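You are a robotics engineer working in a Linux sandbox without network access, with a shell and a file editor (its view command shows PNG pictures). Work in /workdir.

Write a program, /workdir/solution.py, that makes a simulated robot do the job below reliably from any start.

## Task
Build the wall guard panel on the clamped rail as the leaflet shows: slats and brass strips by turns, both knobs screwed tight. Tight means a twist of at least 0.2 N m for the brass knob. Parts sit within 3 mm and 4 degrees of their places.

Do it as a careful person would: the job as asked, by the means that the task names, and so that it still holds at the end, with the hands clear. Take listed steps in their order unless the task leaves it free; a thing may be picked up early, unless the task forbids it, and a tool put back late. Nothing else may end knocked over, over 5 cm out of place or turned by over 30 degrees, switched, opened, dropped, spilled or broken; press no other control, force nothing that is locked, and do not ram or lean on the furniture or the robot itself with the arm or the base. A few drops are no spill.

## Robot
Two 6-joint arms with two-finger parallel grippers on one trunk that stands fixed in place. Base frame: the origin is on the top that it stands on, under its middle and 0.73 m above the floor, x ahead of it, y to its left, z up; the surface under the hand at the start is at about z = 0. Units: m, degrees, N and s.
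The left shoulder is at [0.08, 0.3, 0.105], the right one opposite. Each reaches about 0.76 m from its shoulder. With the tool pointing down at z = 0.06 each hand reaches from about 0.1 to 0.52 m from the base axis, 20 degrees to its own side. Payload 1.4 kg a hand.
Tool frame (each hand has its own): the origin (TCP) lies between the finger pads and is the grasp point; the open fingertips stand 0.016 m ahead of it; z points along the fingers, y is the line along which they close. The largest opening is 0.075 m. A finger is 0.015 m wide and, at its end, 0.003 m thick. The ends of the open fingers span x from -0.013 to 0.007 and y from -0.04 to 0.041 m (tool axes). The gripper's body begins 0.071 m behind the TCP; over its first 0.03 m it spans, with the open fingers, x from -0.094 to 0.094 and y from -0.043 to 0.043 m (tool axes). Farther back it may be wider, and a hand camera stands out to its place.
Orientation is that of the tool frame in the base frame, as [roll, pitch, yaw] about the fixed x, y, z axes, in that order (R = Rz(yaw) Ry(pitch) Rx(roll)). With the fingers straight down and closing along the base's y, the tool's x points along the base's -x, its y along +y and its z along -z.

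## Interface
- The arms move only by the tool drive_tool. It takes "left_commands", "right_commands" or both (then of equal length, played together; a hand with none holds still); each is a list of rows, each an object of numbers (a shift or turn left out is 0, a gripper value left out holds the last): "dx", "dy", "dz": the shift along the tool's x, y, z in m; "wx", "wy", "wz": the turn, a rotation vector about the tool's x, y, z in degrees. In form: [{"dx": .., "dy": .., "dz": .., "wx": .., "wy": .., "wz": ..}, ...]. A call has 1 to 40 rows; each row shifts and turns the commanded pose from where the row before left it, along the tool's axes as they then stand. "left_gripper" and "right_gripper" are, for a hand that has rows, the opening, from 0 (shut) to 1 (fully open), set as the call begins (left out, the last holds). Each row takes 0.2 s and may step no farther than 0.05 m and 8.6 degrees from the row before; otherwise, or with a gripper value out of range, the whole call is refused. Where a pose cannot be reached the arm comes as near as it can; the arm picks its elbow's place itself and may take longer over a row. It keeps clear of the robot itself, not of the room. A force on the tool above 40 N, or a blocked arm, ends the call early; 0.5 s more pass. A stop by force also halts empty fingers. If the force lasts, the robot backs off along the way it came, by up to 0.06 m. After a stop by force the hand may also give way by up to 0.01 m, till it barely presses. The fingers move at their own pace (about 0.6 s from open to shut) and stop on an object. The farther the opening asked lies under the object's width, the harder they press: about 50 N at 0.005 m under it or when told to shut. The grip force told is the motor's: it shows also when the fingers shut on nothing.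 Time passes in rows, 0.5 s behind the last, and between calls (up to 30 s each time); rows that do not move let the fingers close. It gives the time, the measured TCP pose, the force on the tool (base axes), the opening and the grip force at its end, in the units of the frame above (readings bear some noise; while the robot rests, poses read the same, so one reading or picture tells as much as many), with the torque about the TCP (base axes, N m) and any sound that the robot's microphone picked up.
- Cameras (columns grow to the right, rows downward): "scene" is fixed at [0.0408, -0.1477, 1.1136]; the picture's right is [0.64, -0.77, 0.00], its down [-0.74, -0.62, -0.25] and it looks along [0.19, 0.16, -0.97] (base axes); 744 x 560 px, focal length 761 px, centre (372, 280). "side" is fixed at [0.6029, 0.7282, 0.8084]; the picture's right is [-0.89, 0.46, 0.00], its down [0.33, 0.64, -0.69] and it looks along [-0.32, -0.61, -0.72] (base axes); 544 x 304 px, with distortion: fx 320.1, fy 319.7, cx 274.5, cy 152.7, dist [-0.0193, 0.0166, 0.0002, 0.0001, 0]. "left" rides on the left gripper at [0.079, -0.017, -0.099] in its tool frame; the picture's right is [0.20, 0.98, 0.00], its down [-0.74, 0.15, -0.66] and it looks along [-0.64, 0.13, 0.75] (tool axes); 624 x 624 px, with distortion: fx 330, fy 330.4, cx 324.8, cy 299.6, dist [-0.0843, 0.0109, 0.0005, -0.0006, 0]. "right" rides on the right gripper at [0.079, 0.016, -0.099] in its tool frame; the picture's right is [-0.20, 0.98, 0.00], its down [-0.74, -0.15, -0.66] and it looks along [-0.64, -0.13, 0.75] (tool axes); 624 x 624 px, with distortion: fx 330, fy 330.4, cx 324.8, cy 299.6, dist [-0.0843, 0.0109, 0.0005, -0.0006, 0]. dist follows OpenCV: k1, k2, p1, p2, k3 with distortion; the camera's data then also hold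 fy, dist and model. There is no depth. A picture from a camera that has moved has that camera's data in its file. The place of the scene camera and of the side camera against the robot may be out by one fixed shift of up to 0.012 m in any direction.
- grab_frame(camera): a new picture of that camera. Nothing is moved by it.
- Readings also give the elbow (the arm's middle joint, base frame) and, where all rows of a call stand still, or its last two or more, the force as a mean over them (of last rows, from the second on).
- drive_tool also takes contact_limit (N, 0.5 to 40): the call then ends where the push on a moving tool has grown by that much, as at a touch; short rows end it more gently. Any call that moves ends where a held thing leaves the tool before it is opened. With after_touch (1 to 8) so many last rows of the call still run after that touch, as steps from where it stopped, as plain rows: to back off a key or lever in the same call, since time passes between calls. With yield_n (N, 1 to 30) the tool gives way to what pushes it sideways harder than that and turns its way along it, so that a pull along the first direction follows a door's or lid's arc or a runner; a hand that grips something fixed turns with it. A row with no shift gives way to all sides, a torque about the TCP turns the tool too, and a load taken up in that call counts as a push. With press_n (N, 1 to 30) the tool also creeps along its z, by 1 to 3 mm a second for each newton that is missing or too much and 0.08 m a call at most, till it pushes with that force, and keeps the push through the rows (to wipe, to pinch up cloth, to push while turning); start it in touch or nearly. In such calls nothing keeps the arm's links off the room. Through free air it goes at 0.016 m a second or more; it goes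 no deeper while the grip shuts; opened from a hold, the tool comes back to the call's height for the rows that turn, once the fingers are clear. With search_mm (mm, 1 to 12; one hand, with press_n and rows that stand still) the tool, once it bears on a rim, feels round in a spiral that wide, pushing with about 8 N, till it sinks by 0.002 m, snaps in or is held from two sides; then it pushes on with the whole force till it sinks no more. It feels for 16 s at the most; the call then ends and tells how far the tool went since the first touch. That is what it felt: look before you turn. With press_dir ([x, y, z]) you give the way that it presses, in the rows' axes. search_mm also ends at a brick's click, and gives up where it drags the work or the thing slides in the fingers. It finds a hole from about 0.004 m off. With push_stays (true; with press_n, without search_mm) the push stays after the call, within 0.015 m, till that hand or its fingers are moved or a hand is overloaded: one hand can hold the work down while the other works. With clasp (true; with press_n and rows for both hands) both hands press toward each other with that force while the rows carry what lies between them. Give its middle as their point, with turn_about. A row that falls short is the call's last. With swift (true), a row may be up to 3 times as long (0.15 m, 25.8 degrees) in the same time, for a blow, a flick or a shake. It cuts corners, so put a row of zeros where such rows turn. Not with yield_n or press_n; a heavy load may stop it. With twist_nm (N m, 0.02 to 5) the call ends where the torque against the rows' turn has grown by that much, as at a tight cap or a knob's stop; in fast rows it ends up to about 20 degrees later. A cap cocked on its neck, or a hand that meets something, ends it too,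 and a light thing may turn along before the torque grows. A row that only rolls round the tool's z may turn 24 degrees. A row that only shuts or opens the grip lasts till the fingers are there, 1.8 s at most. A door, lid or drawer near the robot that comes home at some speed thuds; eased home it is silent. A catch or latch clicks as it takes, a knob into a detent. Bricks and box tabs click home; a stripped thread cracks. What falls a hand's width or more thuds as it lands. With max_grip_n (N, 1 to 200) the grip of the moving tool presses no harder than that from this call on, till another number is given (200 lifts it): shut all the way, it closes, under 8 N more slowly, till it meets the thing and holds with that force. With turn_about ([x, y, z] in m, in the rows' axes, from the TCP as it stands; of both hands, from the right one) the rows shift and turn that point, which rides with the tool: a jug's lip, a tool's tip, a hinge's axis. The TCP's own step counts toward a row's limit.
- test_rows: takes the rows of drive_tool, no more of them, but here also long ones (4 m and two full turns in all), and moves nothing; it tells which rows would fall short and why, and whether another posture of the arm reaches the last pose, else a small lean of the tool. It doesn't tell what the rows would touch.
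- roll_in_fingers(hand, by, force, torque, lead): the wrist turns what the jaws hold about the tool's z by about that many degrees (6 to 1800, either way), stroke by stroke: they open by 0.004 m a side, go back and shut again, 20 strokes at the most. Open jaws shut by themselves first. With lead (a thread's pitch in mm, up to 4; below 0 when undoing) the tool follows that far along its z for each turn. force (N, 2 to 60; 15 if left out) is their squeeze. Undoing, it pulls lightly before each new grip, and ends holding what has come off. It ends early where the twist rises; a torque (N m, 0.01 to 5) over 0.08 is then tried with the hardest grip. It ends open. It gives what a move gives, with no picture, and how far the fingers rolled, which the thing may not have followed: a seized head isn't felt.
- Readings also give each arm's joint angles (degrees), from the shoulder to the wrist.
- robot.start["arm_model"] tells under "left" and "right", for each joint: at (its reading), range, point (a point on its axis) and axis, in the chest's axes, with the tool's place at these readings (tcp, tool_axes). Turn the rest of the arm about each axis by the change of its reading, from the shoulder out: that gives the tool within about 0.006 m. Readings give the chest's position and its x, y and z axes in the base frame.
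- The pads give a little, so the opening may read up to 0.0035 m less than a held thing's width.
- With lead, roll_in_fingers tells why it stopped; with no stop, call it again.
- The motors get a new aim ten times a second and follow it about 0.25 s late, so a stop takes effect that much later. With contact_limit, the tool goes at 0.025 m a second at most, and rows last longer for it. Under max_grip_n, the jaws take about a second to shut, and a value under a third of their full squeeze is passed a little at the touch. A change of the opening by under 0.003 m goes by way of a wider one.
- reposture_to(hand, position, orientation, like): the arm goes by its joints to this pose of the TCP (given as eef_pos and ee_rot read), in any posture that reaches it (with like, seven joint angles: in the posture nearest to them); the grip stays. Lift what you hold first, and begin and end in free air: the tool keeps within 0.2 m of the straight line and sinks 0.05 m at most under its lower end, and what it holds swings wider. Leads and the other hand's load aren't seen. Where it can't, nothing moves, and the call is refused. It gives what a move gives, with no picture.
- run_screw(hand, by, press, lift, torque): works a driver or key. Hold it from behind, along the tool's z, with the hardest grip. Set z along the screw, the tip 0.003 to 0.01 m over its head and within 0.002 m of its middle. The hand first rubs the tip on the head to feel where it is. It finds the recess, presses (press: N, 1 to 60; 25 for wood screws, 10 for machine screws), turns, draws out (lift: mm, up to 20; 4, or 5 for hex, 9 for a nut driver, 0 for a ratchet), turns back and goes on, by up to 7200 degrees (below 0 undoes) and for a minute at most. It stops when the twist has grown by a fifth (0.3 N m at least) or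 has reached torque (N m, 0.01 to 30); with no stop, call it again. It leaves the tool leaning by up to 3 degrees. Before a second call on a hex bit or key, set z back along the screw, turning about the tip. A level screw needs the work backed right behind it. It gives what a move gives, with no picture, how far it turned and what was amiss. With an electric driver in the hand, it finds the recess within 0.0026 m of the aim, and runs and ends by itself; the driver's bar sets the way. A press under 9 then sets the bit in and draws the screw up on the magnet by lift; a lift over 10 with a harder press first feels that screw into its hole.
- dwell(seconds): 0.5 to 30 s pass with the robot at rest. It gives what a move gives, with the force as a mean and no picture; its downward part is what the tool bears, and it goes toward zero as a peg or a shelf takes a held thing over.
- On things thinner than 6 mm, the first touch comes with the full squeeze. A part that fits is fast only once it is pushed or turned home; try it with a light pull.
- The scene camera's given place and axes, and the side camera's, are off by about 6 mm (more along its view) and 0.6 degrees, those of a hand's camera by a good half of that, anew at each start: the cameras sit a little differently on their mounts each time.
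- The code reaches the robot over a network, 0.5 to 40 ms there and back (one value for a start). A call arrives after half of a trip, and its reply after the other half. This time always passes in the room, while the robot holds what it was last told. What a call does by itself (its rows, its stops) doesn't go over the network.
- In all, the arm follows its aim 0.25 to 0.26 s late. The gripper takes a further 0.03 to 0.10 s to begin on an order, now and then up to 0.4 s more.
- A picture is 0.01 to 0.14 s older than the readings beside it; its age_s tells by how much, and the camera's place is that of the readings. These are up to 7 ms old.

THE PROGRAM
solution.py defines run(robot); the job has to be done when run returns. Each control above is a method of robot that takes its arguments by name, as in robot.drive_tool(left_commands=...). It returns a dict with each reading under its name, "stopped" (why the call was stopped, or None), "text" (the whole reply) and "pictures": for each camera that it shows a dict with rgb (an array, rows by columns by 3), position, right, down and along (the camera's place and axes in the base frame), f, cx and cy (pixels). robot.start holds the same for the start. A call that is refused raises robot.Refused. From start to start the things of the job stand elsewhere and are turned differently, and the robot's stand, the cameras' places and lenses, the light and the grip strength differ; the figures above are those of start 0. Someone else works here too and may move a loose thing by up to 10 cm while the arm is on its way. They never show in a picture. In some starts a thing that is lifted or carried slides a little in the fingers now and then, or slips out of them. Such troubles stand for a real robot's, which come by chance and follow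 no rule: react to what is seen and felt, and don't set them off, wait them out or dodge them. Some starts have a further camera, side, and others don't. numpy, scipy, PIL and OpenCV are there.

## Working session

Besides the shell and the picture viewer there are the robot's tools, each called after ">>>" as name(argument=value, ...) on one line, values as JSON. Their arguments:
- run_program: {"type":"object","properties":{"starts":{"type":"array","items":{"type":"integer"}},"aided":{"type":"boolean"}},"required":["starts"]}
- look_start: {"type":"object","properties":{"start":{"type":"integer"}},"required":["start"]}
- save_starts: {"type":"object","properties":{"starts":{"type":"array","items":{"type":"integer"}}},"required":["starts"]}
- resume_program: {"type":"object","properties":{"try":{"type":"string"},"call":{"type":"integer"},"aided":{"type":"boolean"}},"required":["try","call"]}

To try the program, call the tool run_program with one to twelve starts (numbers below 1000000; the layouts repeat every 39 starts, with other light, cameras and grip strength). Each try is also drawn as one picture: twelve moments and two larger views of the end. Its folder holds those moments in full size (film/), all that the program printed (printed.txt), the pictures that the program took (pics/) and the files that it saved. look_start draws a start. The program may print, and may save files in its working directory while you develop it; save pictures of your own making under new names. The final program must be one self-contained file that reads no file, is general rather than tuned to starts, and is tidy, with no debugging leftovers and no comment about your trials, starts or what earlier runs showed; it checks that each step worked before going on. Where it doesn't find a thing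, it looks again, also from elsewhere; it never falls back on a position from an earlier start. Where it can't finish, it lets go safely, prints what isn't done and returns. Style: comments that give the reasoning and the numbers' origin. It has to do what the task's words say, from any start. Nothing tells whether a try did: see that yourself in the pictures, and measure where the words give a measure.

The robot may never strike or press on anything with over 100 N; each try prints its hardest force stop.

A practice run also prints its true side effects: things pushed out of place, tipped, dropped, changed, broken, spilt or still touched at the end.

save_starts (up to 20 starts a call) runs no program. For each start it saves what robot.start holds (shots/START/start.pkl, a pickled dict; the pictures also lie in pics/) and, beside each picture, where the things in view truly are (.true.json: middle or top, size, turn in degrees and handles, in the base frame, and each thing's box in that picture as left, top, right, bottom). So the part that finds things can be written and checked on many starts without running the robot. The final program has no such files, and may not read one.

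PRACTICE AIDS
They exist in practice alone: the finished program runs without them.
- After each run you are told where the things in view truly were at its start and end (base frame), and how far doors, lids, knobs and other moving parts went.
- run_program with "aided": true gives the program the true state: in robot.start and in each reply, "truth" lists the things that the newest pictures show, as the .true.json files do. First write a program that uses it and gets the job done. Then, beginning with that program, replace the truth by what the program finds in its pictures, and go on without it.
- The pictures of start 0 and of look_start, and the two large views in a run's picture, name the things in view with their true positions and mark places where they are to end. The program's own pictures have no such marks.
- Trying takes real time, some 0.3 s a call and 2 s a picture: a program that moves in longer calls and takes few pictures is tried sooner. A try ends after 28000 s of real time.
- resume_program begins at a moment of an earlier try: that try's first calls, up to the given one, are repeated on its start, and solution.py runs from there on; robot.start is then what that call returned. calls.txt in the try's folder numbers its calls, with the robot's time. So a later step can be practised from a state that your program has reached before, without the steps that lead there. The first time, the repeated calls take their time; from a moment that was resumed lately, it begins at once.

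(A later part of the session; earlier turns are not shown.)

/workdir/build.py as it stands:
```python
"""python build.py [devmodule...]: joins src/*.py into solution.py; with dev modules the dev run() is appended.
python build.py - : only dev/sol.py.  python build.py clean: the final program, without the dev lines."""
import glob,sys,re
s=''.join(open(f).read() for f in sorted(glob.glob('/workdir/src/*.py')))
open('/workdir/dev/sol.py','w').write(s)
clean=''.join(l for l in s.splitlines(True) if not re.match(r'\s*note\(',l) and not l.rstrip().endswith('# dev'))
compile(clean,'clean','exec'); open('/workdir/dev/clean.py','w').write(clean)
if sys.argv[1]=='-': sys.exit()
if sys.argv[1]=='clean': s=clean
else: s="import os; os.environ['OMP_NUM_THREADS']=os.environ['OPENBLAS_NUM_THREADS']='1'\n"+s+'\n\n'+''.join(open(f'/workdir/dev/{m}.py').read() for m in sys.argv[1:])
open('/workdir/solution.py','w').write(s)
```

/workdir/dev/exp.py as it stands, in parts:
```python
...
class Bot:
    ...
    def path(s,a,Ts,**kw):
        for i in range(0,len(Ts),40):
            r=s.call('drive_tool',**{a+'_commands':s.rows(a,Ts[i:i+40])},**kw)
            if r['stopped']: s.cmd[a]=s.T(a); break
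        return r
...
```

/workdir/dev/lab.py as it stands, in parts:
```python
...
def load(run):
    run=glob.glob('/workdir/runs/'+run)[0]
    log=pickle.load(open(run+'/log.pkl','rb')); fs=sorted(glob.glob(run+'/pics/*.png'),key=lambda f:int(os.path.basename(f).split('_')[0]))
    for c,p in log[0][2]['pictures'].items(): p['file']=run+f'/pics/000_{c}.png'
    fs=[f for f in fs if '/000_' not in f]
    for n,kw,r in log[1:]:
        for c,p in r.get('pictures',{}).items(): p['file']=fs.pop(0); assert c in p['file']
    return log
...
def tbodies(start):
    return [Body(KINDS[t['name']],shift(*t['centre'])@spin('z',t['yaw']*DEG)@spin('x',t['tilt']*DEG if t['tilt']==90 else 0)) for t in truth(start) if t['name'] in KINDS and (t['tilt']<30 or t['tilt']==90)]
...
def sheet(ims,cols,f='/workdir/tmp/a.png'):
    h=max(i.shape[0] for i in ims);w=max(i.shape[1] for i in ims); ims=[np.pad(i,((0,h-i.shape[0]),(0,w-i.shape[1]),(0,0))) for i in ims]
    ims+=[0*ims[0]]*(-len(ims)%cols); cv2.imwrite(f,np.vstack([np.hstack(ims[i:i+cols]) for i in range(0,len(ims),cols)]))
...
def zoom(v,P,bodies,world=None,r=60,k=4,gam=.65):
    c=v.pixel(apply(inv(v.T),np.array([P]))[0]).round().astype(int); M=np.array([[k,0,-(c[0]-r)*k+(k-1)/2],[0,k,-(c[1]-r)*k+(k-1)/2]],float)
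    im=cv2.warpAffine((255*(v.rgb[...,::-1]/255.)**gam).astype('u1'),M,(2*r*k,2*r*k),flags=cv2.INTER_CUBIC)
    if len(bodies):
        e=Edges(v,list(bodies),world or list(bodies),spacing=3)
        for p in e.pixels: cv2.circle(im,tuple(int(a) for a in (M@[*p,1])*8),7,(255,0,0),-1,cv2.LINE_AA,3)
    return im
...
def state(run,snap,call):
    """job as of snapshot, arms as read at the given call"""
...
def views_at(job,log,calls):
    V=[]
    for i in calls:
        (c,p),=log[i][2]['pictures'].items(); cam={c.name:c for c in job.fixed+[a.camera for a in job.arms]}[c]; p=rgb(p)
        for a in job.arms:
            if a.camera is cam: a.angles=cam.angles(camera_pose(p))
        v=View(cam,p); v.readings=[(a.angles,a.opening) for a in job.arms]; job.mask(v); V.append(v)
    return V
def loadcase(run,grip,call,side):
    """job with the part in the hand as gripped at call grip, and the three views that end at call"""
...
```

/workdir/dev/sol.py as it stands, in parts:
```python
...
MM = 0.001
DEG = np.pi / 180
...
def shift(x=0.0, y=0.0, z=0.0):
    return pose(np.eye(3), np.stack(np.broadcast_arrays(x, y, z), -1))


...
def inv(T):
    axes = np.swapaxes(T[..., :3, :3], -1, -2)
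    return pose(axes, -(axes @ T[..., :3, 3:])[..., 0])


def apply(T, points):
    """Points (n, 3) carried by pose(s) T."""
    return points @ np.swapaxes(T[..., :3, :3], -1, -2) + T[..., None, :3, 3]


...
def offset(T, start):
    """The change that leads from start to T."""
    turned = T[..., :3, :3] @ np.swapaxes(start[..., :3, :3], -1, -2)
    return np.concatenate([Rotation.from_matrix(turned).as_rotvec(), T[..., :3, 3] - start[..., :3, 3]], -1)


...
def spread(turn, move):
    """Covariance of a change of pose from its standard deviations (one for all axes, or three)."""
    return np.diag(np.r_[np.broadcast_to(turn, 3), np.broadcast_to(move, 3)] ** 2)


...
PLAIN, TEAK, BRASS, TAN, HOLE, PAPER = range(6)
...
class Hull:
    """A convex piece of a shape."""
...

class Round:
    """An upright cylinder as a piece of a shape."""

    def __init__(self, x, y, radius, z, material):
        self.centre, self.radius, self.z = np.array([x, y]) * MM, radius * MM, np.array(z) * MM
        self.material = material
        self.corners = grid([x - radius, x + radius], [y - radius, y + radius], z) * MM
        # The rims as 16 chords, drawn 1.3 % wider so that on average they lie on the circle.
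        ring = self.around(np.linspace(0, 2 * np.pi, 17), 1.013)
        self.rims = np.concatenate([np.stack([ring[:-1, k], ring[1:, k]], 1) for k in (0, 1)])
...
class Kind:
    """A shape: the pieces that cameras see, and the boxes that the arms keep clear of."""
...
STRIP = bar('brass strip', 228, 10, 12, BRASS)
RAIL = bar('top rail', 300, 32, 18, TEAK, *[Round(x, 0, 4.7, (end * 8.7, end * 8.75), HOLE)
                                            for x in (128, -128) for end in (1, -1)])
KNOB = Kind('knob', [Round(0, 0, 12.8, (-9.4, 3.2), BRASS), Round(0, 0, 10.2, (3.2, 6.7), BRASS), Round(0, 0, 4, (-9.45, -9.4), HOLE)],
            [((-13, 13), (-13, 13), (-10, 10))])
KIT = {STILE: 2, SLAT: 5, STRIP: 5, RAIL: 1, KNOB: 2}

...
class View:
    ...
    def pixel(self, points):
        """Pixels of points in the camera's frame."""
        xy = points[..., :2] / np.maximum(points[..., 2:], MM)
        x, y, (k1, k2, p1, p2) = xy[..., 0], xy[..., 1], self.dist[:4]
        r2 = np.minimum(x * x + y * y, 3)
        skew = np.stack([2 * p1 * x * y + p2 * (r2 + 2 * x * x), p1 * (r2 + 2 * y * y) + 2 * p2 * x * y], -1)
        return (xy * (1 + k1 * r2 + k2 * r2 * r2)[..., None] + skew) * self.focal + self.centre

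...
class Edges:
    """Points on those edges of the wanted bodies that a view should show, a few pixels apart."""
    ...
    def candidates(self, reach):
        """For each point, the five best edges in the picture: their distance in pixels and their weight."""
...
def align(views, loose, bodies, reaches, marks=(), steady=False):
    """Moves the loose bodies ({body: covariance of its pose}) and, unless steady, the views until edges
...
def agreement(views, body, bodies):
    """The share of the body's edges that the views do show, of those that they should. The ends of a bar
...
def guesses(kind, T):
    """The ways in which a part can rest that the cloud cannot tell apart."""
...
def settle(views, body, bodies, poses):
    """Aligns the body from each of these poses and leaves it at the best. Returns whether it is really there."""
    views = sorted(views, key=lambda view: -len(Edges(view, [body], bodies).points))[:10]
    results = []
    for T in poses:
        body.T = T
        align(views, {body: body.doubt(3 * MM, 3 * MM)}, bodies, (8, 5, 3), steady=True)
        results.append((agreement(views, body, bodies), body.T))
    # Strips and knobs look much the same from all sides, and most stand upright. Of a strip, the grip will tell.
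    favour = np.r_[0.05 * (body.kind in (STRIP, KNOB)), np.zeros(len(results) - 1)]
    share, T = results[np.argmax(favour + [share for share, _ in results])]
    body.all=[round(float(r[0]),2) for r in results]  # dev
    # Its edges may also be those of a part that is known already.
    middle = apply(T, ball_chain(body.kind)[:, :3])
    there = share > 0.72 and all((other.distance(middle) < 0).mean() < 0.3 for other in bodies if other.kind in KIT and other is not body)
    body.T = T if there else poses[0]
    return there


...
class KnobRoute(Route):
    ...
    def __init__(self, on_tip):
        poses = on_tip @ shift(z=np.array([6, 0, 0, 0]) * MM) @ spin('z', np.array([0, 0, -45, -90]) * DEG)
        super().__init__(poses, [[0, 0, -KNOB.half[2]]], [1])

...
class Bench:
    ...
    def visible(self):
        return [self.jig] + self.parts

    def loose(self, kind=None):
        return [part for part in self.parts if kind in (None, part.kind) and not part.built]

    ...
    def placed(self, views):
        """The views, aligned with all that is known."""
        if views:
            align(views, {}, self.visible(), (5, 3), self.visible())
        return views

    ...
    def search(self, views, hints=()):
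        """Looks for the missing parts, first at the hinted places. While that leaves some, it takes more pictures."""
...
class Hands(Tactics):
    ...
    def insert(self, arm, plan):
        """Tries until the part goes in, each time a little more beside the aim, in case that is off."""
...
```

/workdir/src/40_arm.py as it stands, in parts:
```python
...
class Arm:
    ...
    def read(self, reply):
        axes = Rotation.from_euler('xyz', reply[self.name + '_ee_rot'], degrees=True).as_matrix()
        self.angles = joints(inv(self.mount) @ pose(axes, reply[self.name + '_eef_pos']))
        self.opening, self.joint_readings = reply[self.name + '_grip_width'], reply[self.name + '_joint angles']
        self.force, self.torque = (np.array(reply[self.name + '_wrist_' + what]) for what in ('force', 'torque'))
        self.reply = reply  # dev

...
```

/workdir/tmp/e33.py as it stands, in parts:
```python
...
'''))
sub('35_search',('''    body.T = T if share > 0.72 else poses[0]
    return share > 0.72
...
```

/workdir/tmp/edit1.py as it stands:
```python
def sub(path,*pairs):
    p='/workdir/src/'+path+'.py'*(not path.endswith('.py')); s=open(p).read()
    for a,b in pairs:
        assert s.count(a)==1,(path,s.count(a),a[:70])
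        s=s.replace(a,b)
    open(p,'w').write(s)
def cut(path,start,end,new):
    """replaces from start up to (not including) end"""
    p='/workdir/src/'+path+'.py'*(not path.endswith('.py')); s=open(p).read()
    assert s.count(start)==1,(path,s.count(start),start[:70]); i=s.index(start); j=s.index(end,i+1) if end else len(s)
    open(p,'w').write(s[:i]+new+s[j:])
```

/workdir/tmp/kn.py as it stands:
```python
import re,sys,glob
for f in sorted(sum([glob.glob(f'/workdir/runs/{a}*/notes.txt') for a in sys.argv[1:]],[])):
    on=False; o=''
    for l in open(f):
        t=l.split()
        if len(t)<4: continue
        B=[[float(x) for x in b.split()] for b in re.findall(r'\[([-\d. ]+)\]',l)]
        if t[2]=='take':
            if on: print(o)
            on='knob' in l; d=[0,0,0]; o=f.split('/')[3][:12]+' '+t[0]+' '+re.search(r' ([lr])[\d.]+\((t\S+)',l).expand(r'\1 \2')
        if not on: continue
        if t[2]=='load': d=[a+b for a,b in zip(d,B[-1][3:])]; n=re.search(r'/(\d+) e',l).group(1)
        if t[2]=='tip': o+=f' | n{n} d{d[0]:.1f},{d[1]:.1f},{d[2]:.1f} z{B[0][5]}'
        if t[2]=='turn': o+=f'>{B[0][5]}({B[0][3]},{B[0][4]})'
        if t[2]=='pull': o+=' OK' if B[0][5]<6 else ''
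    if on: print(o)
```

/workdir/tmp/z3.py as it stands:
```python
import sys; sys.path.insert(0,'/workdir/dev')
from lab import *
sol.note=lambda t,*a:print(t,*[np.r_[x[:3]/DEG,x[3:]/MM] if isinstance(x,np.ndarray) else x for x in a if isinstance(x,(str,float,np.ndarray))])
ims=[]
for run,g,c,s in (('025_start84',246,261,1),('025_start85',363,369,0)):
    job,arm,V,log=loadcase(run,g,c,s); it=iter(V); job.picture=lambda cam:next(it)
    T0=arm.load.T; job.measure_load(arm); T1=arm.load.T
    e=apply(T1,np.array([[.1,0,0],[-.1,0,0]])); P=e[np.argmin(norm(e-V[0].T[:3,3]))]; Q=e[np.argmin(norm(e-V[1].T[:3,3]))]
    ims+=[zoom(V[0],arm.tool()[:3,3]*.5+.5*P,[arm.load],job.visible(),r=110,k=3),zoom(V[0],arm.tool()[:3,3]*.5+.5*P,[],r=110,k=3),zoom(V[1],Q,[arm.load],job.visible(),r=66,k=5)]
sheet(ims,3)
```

View /workdir/tmp/a.png

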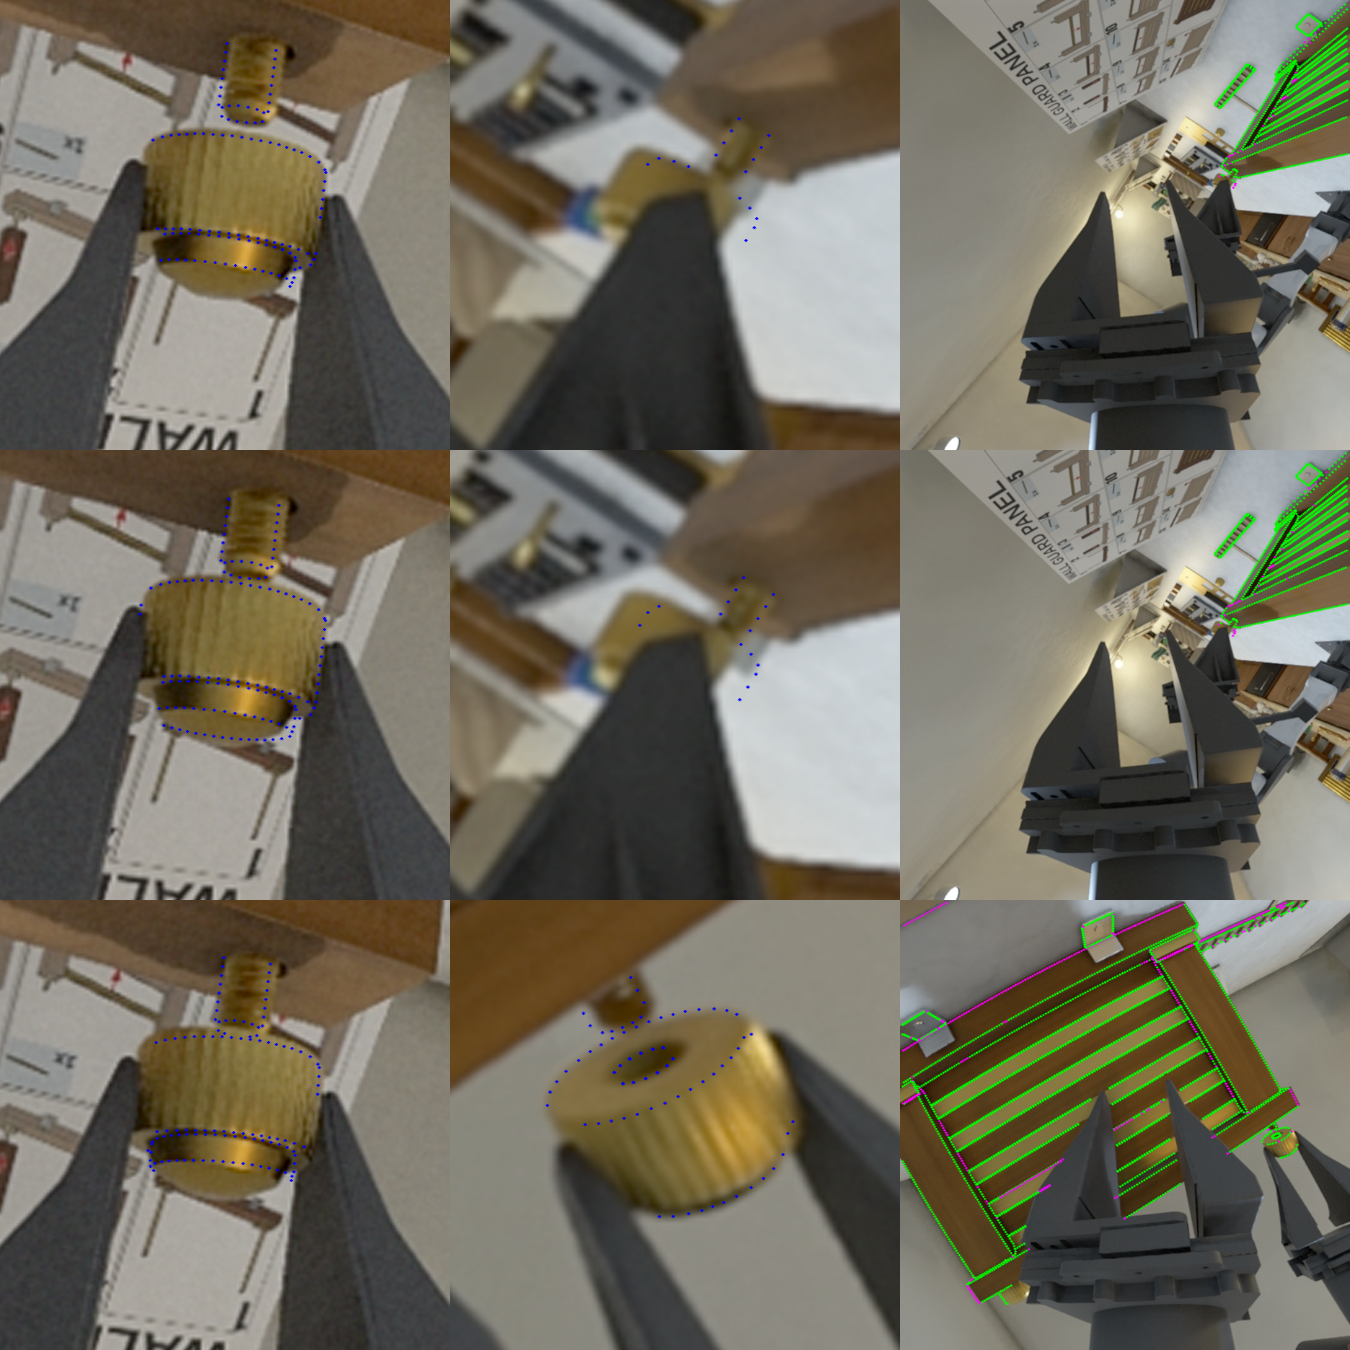

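```bash
cd /workdir; python tmp/kn.py 025 | head -60; grep -n "^knob\|^screw" runs/025_start*/printed.txt | cut -c1-220
```

```text
025_start80 1009 l t14/35 | n93 d1.1,-1.8,0.5 z4.3>3.8(-0.7,0.4) OK
025_start80 1146 r t40/40 | n83 d-0.1,0.4,1.7 z5.4>5.0(1.0,-0.1) OK
025_start84 797 l t31/55 | n64 d-0.2,0.0,0.6 z3.9>3.8(0.9,0.2) OK
025_start84 941 r t35/35 | n128 d-1.5,2.3,1.7 z5.2>4.9(1.8,0.3) OK
025_start85 1135 l t35/35 | n90 d0.1,-1.1,0.8 z5.1>5.2(-1.3,0.5) OK
025_start85 1278 r t40/40
025_start95 742 r t35/35 | n124 d-4.4,2.4,0.8 z4.8>4.2(0.5,0.3) OK
025_start95 887 l t40/40 | n83 d-8.1,-3.5,1.8 z9.4>9.3(3.1,-1.7) | n68 d-9.0,-3.7,1.9 z11.1>2.3(1.8,-5.4) | n78 d-9.1,-3.7,1.9 z13.2>2.7(2.8,-3.5) | n85 d-9.2,-3.2,2.4 z15.4>15.5(3.0,-3.6) | n79 d-9.1,-3.1,2.4 z17.5>6.9(3.0,-4.6) | n74 d-9.7,-4.2,2.3 z19.5>8.6(4.5,-4.2)
025_start95 1046 l t40/40 | n85 d-8.5,-3.4,1.6 z9.5>9.6(1.9,-3.0) | n90 d-10.0,-3.5,2.0 z11.7>2.1(4.7,-3.8) | n84 d-10.3,-3.9,2.0 z13.7>13.4(2.7,-3.1) | n81 d-11.0,-4.8,2.1 z15.8>5.4(5.4,-3.4) | n78 d-10.9,-3.8,2.2 z17.8>7.3(3.6,-2.6) | n93 d-11.0,-4.2,2.2 z19.6>9.2(6.0,-3.3)
025_start95 1199 l t40/40 | n124 d0.0,0.8,-0.3 z7.5>7.0(0.6,-2.8) | n131 d-0.1,0.9,-0.4 z9.3>9.1(1.0,-2.6) | n129 d0.3,1.4,-0.9 z10.7>10.5(2.4,-2.2) | n124 d-0.9,0.1,-0.4 z9.4>9.1(0.0,-1.1) OK
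```

```bash
cd /workdir; cat tmp/kn.py; ls runs | tail -8; ls runs/025_start84 | head -40; grep -n "knob" runs/025_start84/printed.txt | cut -c1-200 | head -20
```

```text
import re,sys,glob
for f in sorted(sum([glob.glob(f'/workdir/runs/{a}*/notes.txt') for a in sys.argv[1:]],[])):
    on=False; o=''
    for l in open(f):
        t=l.split()
        if len(t)<4: continue
        B=[[float(x) for x in b.split()] for b in re.findall(r'\[([-\d. ]+)\]',l)]
        if t[2]=='take':
            if on: print(o)
            on='knob' in l; d=[0,0,0]; o=f.split('/')[3][:12]+' '+t[0]+' '+re.search(r' ([lr])[\d.]+\((t\S+)',l).expand(r'\1 \2')
        if not on: continue
        if t[2]=='load': d=[a+b for a,b in zip(d,B[-1][3:])]; n=re.search(r'/(\d+) e',l).group(1)
        if t[2]=='tip': o+=f' | n{n} d{d[0]:.1f},{d[1]:.1f},{d[2]:.1f} z{B[0][5]}'
        if t[2]=='turn': o+=f'>{B[0][5]}({B[0][3]},{B[0][4]})'
        if t[2]=='pull': o+=' OK' if B[0][5]<6 else ''
    if on: print(o)
022_start56
022_start63
023_start46
024_start46
025_start80
025_start84
025_start85
025_start95
calls.txt
film
film.png
log.pkl
n0083_take.jpg
n0098_load.jpg
n0104_load.jpg
n0109_load.jpg
n0121_seat.jpg
n0127_take.jpg
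n0140_load.jpg
n0147_seat.jpg
n0154_take.jpg
n0165_load.jpg
n0173_load.jpg
n0178_load.jpg
n0190_seat.jpg
n0196_take.jpg
n0209_load.jpg
n0218_load.jpg
n0226_load.jpg
n0236_seat.jpg
n0243_take.jpg
n0252_load.jpg
n0261_load.jpg
n0267_load.jpg
n0272_load.jpg
n0335_take.jpg
n0345_load.jpg
n0353_load.jpg
n0365_load.jpg
n0374_seat.jpg
n0380_take.jpg
n0390_load.jpg
n0399_load.jpg
n0411_load.jpg
n0420_seat.jpg
n0426_take.jpg
n0439_load.jpg
n0448_load.jpg
3:The left hand has tightened a knob to 0.46 N m.
6:The right hand has tightened a knob to 0.42 N m.
7:The left hand has tightened a knob to 0.54 N m.
8:The panel is built, and both knobs are tight.
```

```bash
cd /workdir; cat > tmp/k1.py <<'E'
import sys; sys.path.insert(0,'/workdir/dev')
from lab import *
import re
def cases(pat):
    out=[]
    for f in sorted(glob.glob(f'/workdir/runs/{pat}*/notes.txt')):
        on=False
        for l in open(f):
            t=l.split()
            if len(t)<3: continue
            if t[2]=='take':
                on='knob' in l
                if on: side=int(re.search(r' ([lr])[\d.]+\((t\S+)',l).group(1)=='r'); out.append([f.split('/')[3],None,[],side,[]])
            if not on: continue
            if t[2]=='grip': out[-1][1]=int(t[0])
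            if t[2]=='load': out[-1][2].append(int(t[0]))
            if t[2]=='tip': out[-1][4].append(int(t[0]))
    return [c for c in out if c[2]]
if __name__=='__main__':
    for c in cases('02[2-5]'): print(c)
E
python tmp/k1.py
```

```text
['022_start46', 430, [436], 0, []]
['022_start48', 783, [790, 795], 1, [797]]
['022_start48', 916, [923, 931], 0, [933]]
['022_start63', 1008, [1015, 1021], 0, [1023]]
['022_start63', 1158, [1165, 1172], 1, [1174]]
['025_start80', 1012, [1019, 1027], 0, [1029]]
['025_start80', 1150, [1157, 1162], 1, [1166]]
['025_start84', 802, [809, 816], 0, [818]]
['025_start84', 945, [953, 962], 1, [968]]
['025_start85', 1139, [1145, 1152], 0, [1154]]
['025_start95', 747, [755, 761], 1, [763]]
['025_start95', 891, [898, 903, 911, 922, 934, 945, 954, 963, 975, 981], 0, [914, 925, 937, 947, 956, 966]]
['025_start95', 1051, [1058, 1064, 1069, 1079, 1089, 1098, 1108, 1118, 1130, 1136], 0, [1071, 1082, 1091, 1100, 1111, 1121]]
['025_start95', 1203, [1210, 1215, 1224, 1234, 1246], 0, [1217, 1227, 1236, 1249]]
```

```bash
cd /workdir; cat > tmp/k2.py <<'E'
from k1 import *
ims=[]; sol.note=lambda *a:None
BODY=Kind('k',[KNOB.pieces[0],KNOB.pieces[2]],[((-13, 13), (-13, 13), (-10, 10))])
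def rings(im,v,T,P,r,k,prof):
    c=v.pixel(apply(inv(v.T),np.array([P]))[0]).round().astype(int); M=np.array([[k,0,-(c[0]-r)*k+(k-1)/2],[0,k,-(c[1]-r)*k+(k-1)/2]],float)
    for (rad,z),col in zip(prof,[(255,0,0),(255,0,0),(0,0,255),(0,255,0),(255,0,255),(255,255,0)]):
        a=np.linspace(0,2*np.pi,40); Q=apply(inv(v.T)@T,np.c_[rad*np.cos(a),rad*np.sin(a),z+0*a]*MM)
        for p in v.pixel(Q): cv2.circle(im,tuple(int(x) for x in (M@[*p,1])*8),7,col,-1,cv2.LINE_AA,3)
    return im
prof=[(12.8,-9.4),(12.8,3.2),(10.2,3.2),(10.2,6.7),(6,9.2),(0,10)]
for run,g,L,s,tips in cases('025'):
    if g in (891,1051,1012,802): continue
    job,arm,V,log=loadcase(run,g,L[1],s); part=arm.load; part.kind=BODY
    align(V,{part:spread(2*DEG,3*MM)},job.visible(),(12,7,4,3),[b for b in job.visible() if b is not part]); P=part.T[:3,3]
    ims+=[rings(zoom(V[0],P,[],r=55,k=4),V[0],part.T,P,55,4,prof),zoom(V[0],P,[],r=55,k=4),rings(zoom(V[1],P,[],r=44,k=5),V[1],part.T,P,44,5,prof)]
sheet(ims,3)
E
cd tmp; python k2.py
```

```text
(no output)
```

View /workdir/tmp/a.png

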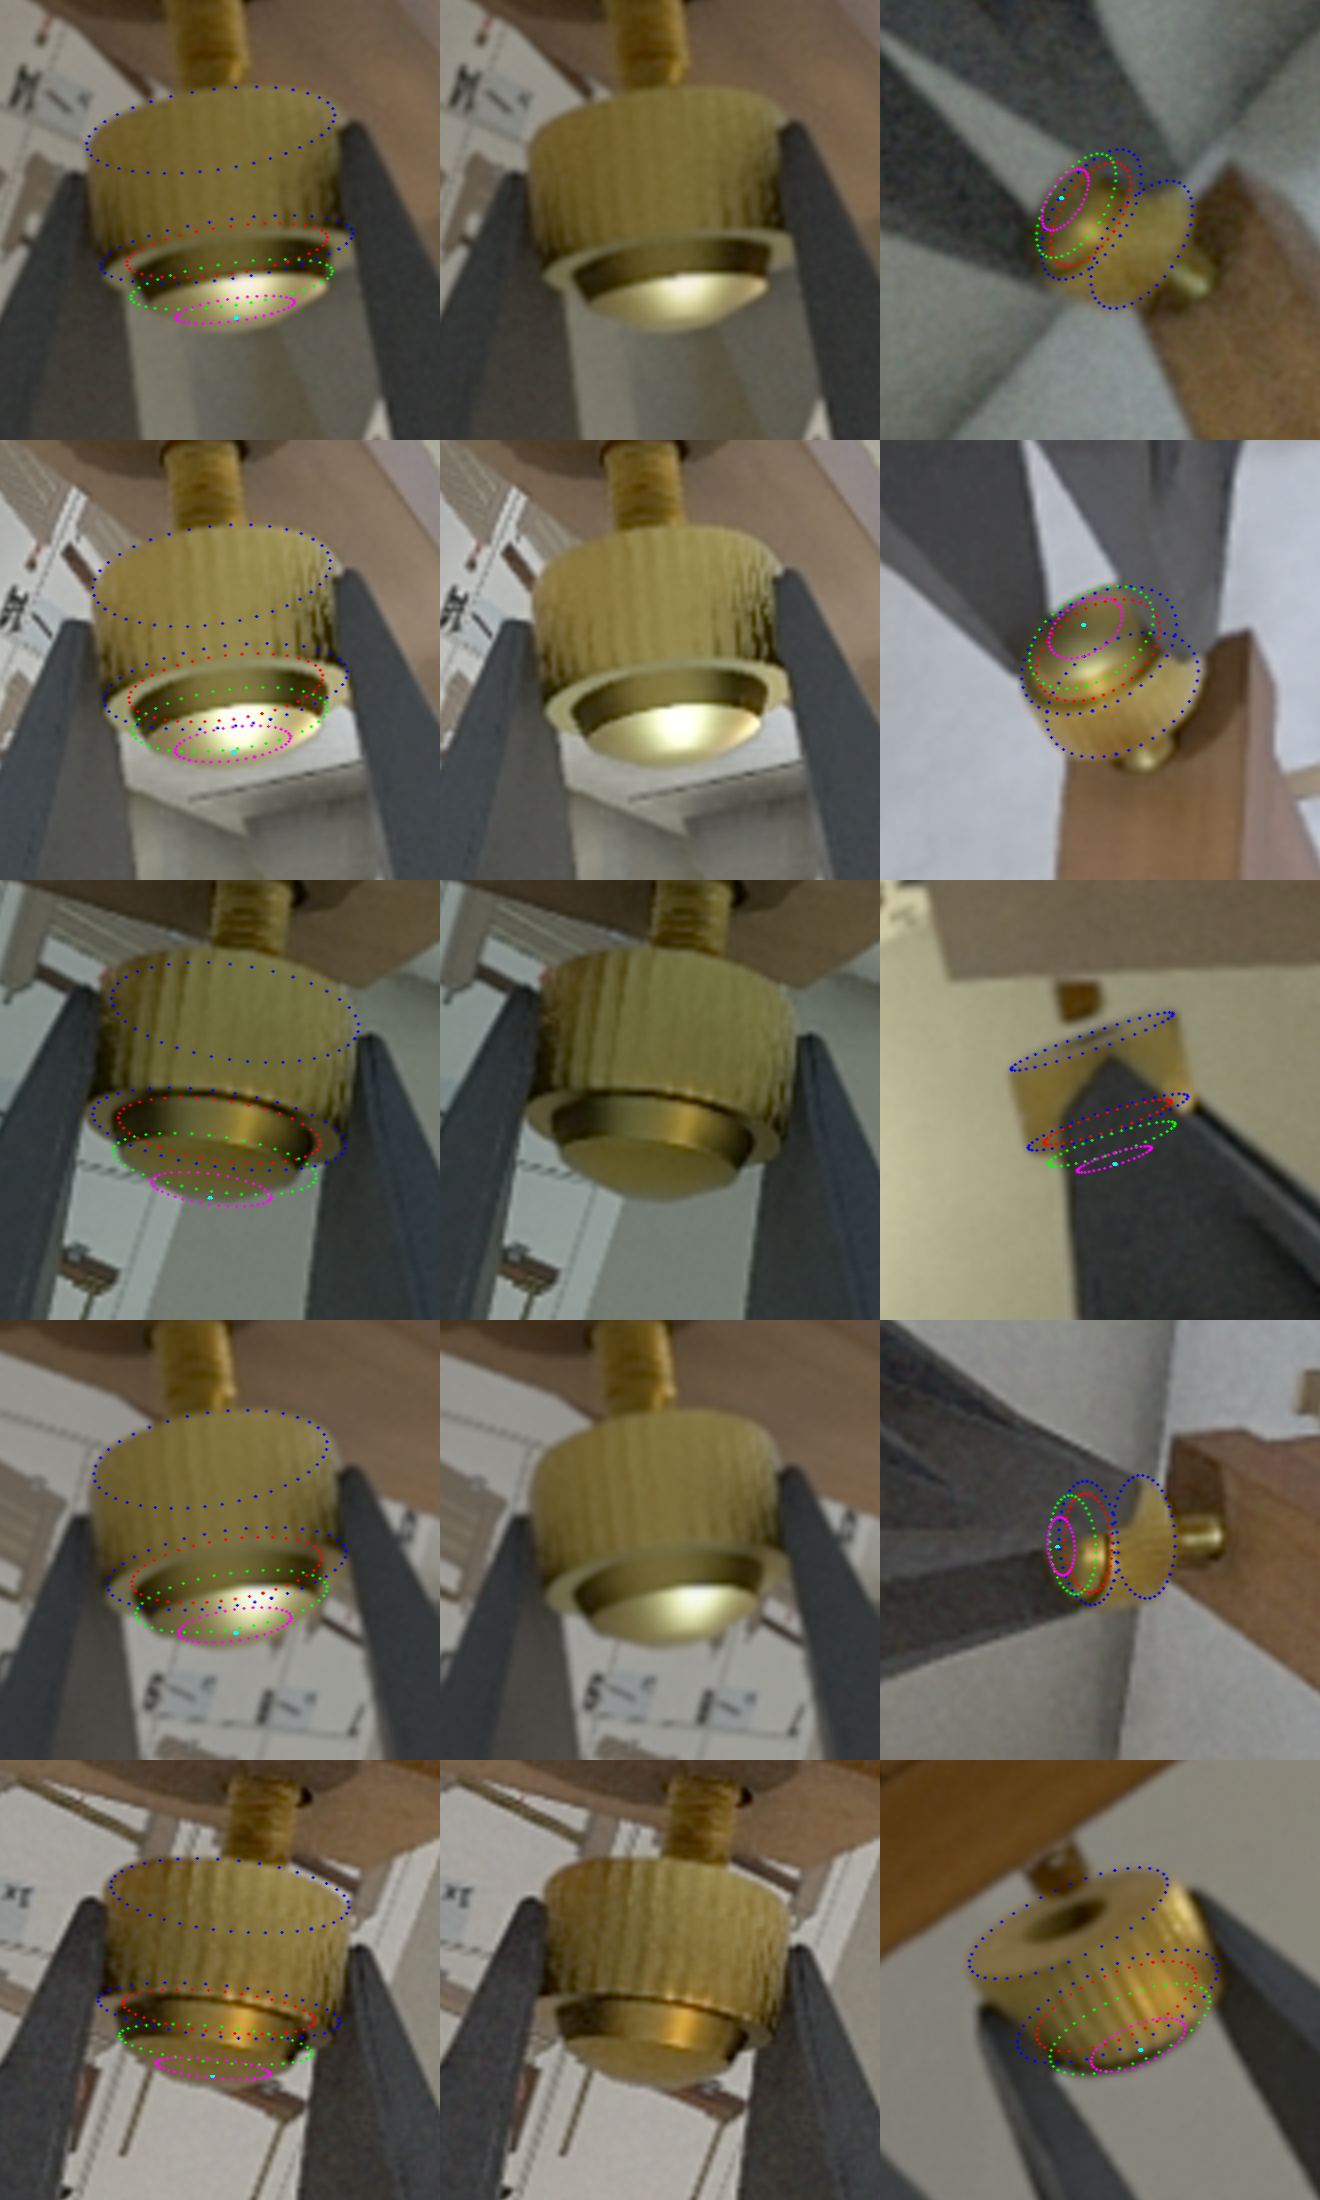

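```bash
cd /workdir; cat > tmp/k3.py <<'E'
from k1 import *
sol.note=lambda *a:None
def turned(material,*profile):
    a=np.arange(16)*np.pi/8
    return Hull(np.concatenate([np.c_[1.013*r*np.cos(a),1.013*r*np.sin(a),z+0*a] for r,z in profile]),material)
def kind(R,z1,r1,r2,z2,z3,z0=-9.7):
    return Kind('knob',[Round(0,0,R,(z0,z1),BRASS),turned(BRASS,(r1,z1),(r2,z2)),turned(BRASS,(r2,z2),(.55*r2,z2+.72*(z3-z2)),(0,z3)),Round(0,0,4,(z0-.05,z0),HOLE)],[((-13, 13), (-13, 13), (-10, 10))])
C=[]
for run,g,L,s,tips in cases('025'):
    job,arm,V,log=loadcase(run,g,L[1] if g not in(891,1051) else L[0],s); part=arm.load; V=V[:2]
    others=[b for b in job.visible() if b is not part]
    align(V,{},job.visible(),(5,3),others)
    for v in V: v.T0=v.T
    C.append((job,part,V,part.T,others))
def strength(V,part,bodies):
    t=0;n=0
    for v in V:
        e=Edges(v,[part],bodies,spacing=3); pl,w=e.candidates(2); t+=(w*np.exp(-.5*(pl/.7)**2)).max(1,initial=0).sum(); n+=len(pl)
    return t/n
def score(p,show=False):
    K=kind(*p); out=[]
    for job,part,V,T,others in C:
        part.kind=K; part.T=T; B=[part,job.jig]+[b for b in others if b.kind is RAIL]
        align(V,{part:spread(2*DEG,3*MM)},B,(8,5,3,3),steady=True); out.append(strength(V,part,B))
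        if show: print(offset(part.T,T)/np.repeat([DEG,MM],3),round(out[-1],3),round(agreement(V,part,B),2))
    return np.mean(out)
if __name__=='__main__':
    p=np.array([12.9,3.6,10.2,9,7.3,10.2]); best=score(p,1); print(best)
    for step in (.5,.3,.3,.15):
        for i in range(6):
            for s in (1,-1):
                while True:
                    q=p.copy(); q[i]+=s*step; v=score(q)
                    if v<=best: break
                    p,best=q,v
        print(step,p,best,flush=True)
    score(p,1)
E
cd tmp; time python k3.py
```

```text
[ 1.   -0.56  0.01  0.24 -2.24 -0.3 ] 0.478 0.86
[ 1.18 -1.29 -0.04 -0.35  1.53  1.48] 0.427 0.89
[ 0.16 -1.68 -0.01 -0.53  0.07 -0.24] 0.384 0.8
[-0.43  0.09  0.01 -1.6   2.08  1.11] 0.534 0.92
[-0.1   1.04 -0.12  0.9  -1.22  0.38] 0.512 0.9
[ 0.03 -0.52 -0.04 -5.01  2.09  0.99] 0.48 0.89
[ 0.26  0.42 -0.06 -1.53 -0.77  0.33] 0.536 0.88
[-0.76 -2.39 -0.04 -2.88 -0.77 -0.09] 0.501 0.88
[ 2.6   0.69 -0.12 -0.08 -0.15 -0.41] 0.486 0.91
0.4819225983010095
0.5 [13.4  4.1 10.2  9.   7.3 10.7] 0.5260852765423832
0.3 [13.4  4.1 10.2  9.   7.3 10.4] 0.5264925039216316
0.3 [13.4  4.1 10.2  9.   7.3 10.4] 0.5264925039216316
0.15 [13.25  3.95 10.05  8.85  7.3  10.4 ] 0.5321763227036042
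[ 1.35 -1.1  -0.06  0.34 -2.09 -0.37] 0.496 0.87
[ 1.22 -0.82  0.04 -0.31  1.67  1.4 ] 0.504 0.89
[-0.35 -2.43  0.06 -0.92 -0.11 -0.19] 0.443 0.83
[-0.06  0.1   0.12 -1.65  2.05  1.05] 0.597 0.92
[-0.5   0.57 -0.02  0.68 -1.48  0.34] 0.566 0.91
[ 0.35 -0.45 -0.07 -4.88  2.23  0.92] 0.542 0.89
[ 0.06  0.26 -0.11 -1.08 -0.71  0.18] 0.572 0.89
[-1.17 -2.52  0.08 -2.2  -0.55 -0.3 ] 0.547 0.88
[ 2.76  0.21 -0.08 -0.18 -0.28 -0.46] 0.526 0.93
real	0m41.443s
user	0m40.898s
sys	0m0.492s
```

```bash
cd /workdir; python - <<'E'
import sys; sys.path.insert(0,'/workdir/tmp')
from edit1 import *
sub('20_shapes',('''class Round:
''','''def turned(material, *profile):
    """A piece from the lathe, given by points (radius, z) of its profile."""
    ring = np.exp(2j * np.pi * np.arange(16) / 16)
    return Hull([[point.real, point.imag, z] for radius, z in profile for point in radius * ring], material)


class Round:
'''),
('''KNOB = Kind('knob', [Round(0, 0, 12.8, (-9.4, 3.2), BRASS), Round(0, 0, 10.2, (3.2, 6.7), BRASS), Round(0, 0, 4, (-9.45, -9.4), HOLE)],
            [((-13, 13), (-13, 13), (-10, 10))])
''','''KNOB = Kind('knob', [Round(0, 0, 13.1, (-9.8, 3.7), BRASS), turned(BRASS, (10.2, 3.7), (9, 7)),
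                     turned(BRASS, (9, 7), (5, 9.2), (0, 10.1)), Round(0, 0, 4, (-9.85, -9.8), HOLE)],
            [((-13, 13), (-13, 13), (-10, 10))])
'''))
E
python build.py -; cat > tmp/k4.py <<'E'
from k1 import *
sol.note=lambda *a:None
NEW=list(KNOB.pieces); OLD=[Round(0, 0, 12.8, (-9.4, 3.2), BRASS), Round(0, 0, 10.2, (3.2, 6.7), BRASS), Round(0, 0, 4, (-9.45, -9.4), HOLE)]
for run in sorted(glob.glob('/workdir/runs/02[2-5]*')):
    run=run.split('/')[-1]; snaps=sorted(int(f.split('snap')[-1][:-4]) for f in glob.glob(f'/workdir/runs/{run}/snap*.pkl'))
    if not snaps or run.startswith(('023','024')): continue
    job,_=state(run,snaps[0],0); log=load(run)
    calls=[i for i in range(1,snaps[0]) if log[i][0]=='grab_frame' or log[i][2].get('pictures')]
    V=[]
    for i in range(snaps[0]):
        if 'left_eef_pos' in log[i][2]:
            for a in job.arms: a.read(log[i][2])
        if i in calls: V+=views_at(job,log,[i])
    V=job.placed(V); start=int(run.split('start')[1]); G=job.jig.T@inv(shift(*FX[start])); tb=[G@b.T for b in tbodies(start) if b.kind is KNOB]
    for k in job.loose(KNOB):
        T=k.T; o=f'{run} '
        for P in (OLD,NEW):
            KNOB.pieces=P; k.T=T; t=time.time(); ok=settle(V,k,job.visible(),guesses(KNOB,T)); d=min([k.T[:3,3]-b[:3,3] for b in tb],key=norm)/MM
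            o+=f' | {ok} up {k.all[0]} rest {max(k.all[1:])} tilt {np.arccos(k.T[2,2])/DEG:.0f} d {d.round(1)} {time.time()-t:.1f}s'
        k.T=T; print(o,flush=True)
E
cd tmp; time python k4.py
```

```text
022_start46  | True up 0.93 rest 0.91 tilt 4 d [-0.4 -0.5  0.2] 2.4s | True up 0.88 rest 0.9 tilt 3 d [-0.7 -0.3  0.1] 2.5s
022_start46  | True up 0.9 rest 0.88 tilt 3 d [-0.3 -0.7 -0.4] 2.4s | True up 0.87 rest 0.89 tilt 2 d [-0.3 -0.6 -0.4] 2.6s
022_start48  | True up 1.0 rest 0.93 tilt 4 d [-0.4 -0.3 -0.1] 4.8s | True up 0.99 rest 0.91 tilt 1 d [-0.4 -0.   0.1] 5.2s
022_start48  | True up 0.99 rest 1.01 tilt 3 d [-0.4 -0.3 -0.4] 4.9s | True up 0.93 rest 0.99 tilt 179 d [-0.3 -0.1 -6.7] 4.8s
022_start56  | True up 1.01 rest 1.02 tilt 3 d [-0.2  0.1 -0.2] 3.2s | True up 0.97 rest 1.02 tilt 2 d [-0.3  0.  -0.1] 3.3s
022_start56  | True up 0.97 rest 0.96 tilt 6 d [-0.1 -0.7 -0.7] 2.7s | True up 0.92 rest 0.98 tilt 165 d [-0.7  0.4 -5.8] 3.1s
022_start63  | True up 0.99 rest 0.91 tilt 4 d [-0.5 -0.6 -0.3] 3.7s | True up 0.96 rest 0.89 tilt 1 d [-0.4 -0.5 -0.2] 2.8s
022_start63  | True up 1.0 rest 0.95 tilt 5 d [-0.5 -0.4 -0.4] 2.3s | True up 0.96 rest 0.94 tilt 3 d [-0.2 -0.1 -0.5] 2.5s
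025_start80  | True up 1.0 rest 0.98 tilt 4 d [-0.5 -0.1 -0.3] 2.4s | True up 0.96 rest 0.97 tilt 4 d [-0.2  0.2 -0.3] 2.9s
025_start80  | True up 0.93 rest 0.89 tilt 20 d [-0.5 -0.9 -0.4] 4.5s | True up 0.95 rest 0.92 tilt 21 d [-0.4 -0.4 -0.4] 3.5s
025_start84  | True up 0.98 rest 0.9 tilt 2 d [-0.5 -0.6 -0.2] 4.2s | True up 0.95 rest 0.92 tilt 1 d [-0.5 -0.6  0. ] 3.6s
025_start84  | True up 1.02 rest 1.01 tilt 27 d [ 0.1 -0.4 -0.3] 3.3s | True up 0.97 rest 0.98 tilt 24 d [ 0.  -0.3  0.1] 3.5s
025_start85  | True up 1.0 rest 0.97 tilt 3 d [-0.5 -0.3  0.3] 2.8s | True up 0.96 rest 0.96 tilt 1 d [-0.4 -0.1  0.4] 2.6s
025_start85  | True up 1.0 rest 0.93 tilt 2 d [-0.1 -0.3  0.3] 2.8s | True up 0.98 rest 0.94 tilt 1 d [-0.  -0.2  0.2] 4.2s
025_start95  | True up 0.98 rest 0.97 tilt 5 d [-0.  -0.6 -0.4] 2.4s | True up 0.95 rest 0.97 tilt 1 d [-0.2 -0.4 -0.2] 2.4s
025_start95  | True up 1.01 rest 1.02 tilt 3 d [-0.1  0.1 -0.1] 2.2s | True up 0.99 rest 1.04 tilt 2 d [-0.2  0.1  0.1] 2.4s
real	2m3.246s
user	2m2.094s
sys	0m0.638s
```

```bash
cd /workdir; python - <<'E'
import sys; sys.path.insert(0,'/workdir/tmp')
from edit1 import *
sub('35_search',('''        results.append((agreement(views, body, bodies), body.T))
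''','''        sunk = body.T[2, 3] < body.kind.half.min() - 3 * MM       # into the table
        results.append((0 if sunk else agreement(views, body, bodies), body.T))
'''))
E
python build.py -; cd tmp; sed -i 's/for P in (OLD,NEW)/for P in (NEW,)/; s/rest {max(k.all\[1:\])}/rest {k.all[1:]}/' k4.py; time python k4.py
```

```text
022_start46  | True up 0.88 rest [0.91, 0.85, 0.84, 0.84, 0.86, 0.82, 0.85, 0.82, 0.81, 0.82, 0.85, 0.84, 0.86] tilt 3 d [-0.7 -0.4  0.1] 2.5s
022_start46  | True up 0.87 rest [0.89, 0.78, 0.78, 0.8, 0.8, 0.82, 0.81, 0.8, 0.81, 0.81, 0.82, 0.78, 0.79] tilt 2 d [-0.3 -0.6 -0.4] 2.6s
022_start48  | True up 0.99 rest [0.9, 0.85, 0.88, 0.88, 0.9, 0.89, 0.89, 0.88, 0.88, 0.89, 0.88, 0.88, 0.91] tilt 1 d [-0.4 -0.   0.1] 2.6s
022_start48  | True up 0.93 rest [0.0, 0.9, 0.88, 0.91, 0.91, 0.9, 0.9, 0.9, 0.86, 0.85, 0.0, 0.87, 0.0] tilt 2 d [-0.2 -0.4 -1. ] 2.3s
022_start56  | True up 0.97 rest [0.0, 0.0, 0.0, 0.9, 0.92, 0.0, 0.9, 0.91, 0.89, 0.86, 0.0, 0.0, 0.0] tilt 2 d [-0.2  0.1 -0.1] 2.1s
022_start56  | True up 0.92 rest [0.0, 0.0, 0.0, 0.0, 0.0, 0.87, 0.0, 0.0, 0.0, 0.0, 0.0, 0.0, 0.89] tilt 1 d [-0.2 -0.4 -0.4] 2.1s
022_start63  | True up 0.96 rest [0.0, 0.0, 0.83, 0.86, 0.88, 0.85, 0.89, 0.88, 0.88, 0.85, 0.0, 0.85, 0.0] tilt 1 d [-0.5 -0.5 -0.2] 2.2s
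022_start63  | True up 0.96 rest [0.0, 0.0, 0.0, 0.9, 0.89, 0.89, 0.84, 0.85, 0.86, 0.0, 0.0, 0.0, 0.0] tilt 4 d [-0.2 -0.1 -0.5] 2.1s
025_start80  | True up 0.96 rest [0.98, 0.85, 0.89, 0.89, 0.88, 0.89, 0.89, 0.88, 0.89, 0.89, 0.9, 0.91, 0.93] tilt 4 d [-0.2  0.2 -0.3] 2.3s
025_start80  | True up 0.95 rest [0.9, 0.89, 0.92, 0.92, 0.9, 0.87, 0.83, 0.89, 0.84, 0.84, 0.87, 0.84, 0.9] tilt 21 d [-0.4 -0.4 -0.4] 2.3s
025_start84  | True up 0.95 rest [0.0, 0.0, 0.0, 0.0, 0.86, 0.83, 0.82, 0.84, 0.85, 0.84, 0.0, 0.0, 0.0] tilt 1 d [-0.5 -0.6  0. ] 2.0s
025_start84  | True up 0.97 rest [0.98, 0.87, 0.88, 0.85, 0.84, 0.85, 0.82, 0.82, 0.84, 0.86, 0.87, 0.87, 0.89] tilt 24 d [ 0.  -0.3  0.1] 2.3s
025_start85  | True up 0.96 rest [0.96, 0.92, 0.89, 0.89, 0.88, 0.87, 0.87, 0.88, 0.87, 0.84, 0.9, 0.86, 0.9] tilt 1 d [-0.5 -0.1  0.4] 2.3s
025_start85  | True up 0.98 rest [0.94, 0.85, 0.83, 0.87, 0.89, 0.89, 0.88, 0.89, 0.89, 0.86, 0.9, 0.83, 0.87] tilt 1 d [-0.  -0.2  0.2] 2.4s
025_start95  | True up 0.95 rest [0.0, 0.0, 0.0, 0.0, 0.0, 0.89, 0.88, 0.0, 0.0, 0.0, 0.0, 0.88, 0.89] tilt 1 d [-0.2 -0.4 -0.2] 2.0s
025_start95  | True up 0.99 rest [0.0, 0.89, 0.0, 0.91, 0.93, 0.0, 0.9, 0.91, 0.91, 0.87, 0.0, 0.0, 0.88] tilt 2 d [-0.2  0.1  0.1] 2.7s
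real	0m51.171s
user	0m50.734s
sys	0m0.416s
```

```bash
cd /workdir; python - <<'E'
import sys; sys.path.insert(0,'/workdir/tmp')
from edit1 import *
sub('35_search',('''0.05 * (body.kind in (STRIP, KNOB))''','''{STRIP: 0.05, KNOB: 0.09}.get(body.kind, 0)'''))
sub('55_plan',('''[[0, 0, -KNOB.half[2]]], [1])''','''[[0, 0, -KNOB.half[2]], [0, 0, 0]], [1])'''))
E
python build.py -; python tmp/z3.py
```

```text
wide 0.8005261317231592 0.7691340727525304 0.84/212 e0.87/15 [ 0.8  -4.94  0.08 -1.02  1.99  0.21]
load 0.84/212 e0.87/15 [ 0.39  0.31  0.15 -1.07  1.76 -0.02]
wide 0.6763842819234658 0.7428306292386506 0.81/280 e0.77/24 [ -3.67 -12.95   2.     2.    -1.29  -4.36]
load 0.81/280 e0.77/24 [ -3.67 -12.95   2.     2.    -1.29  -4.36]
```

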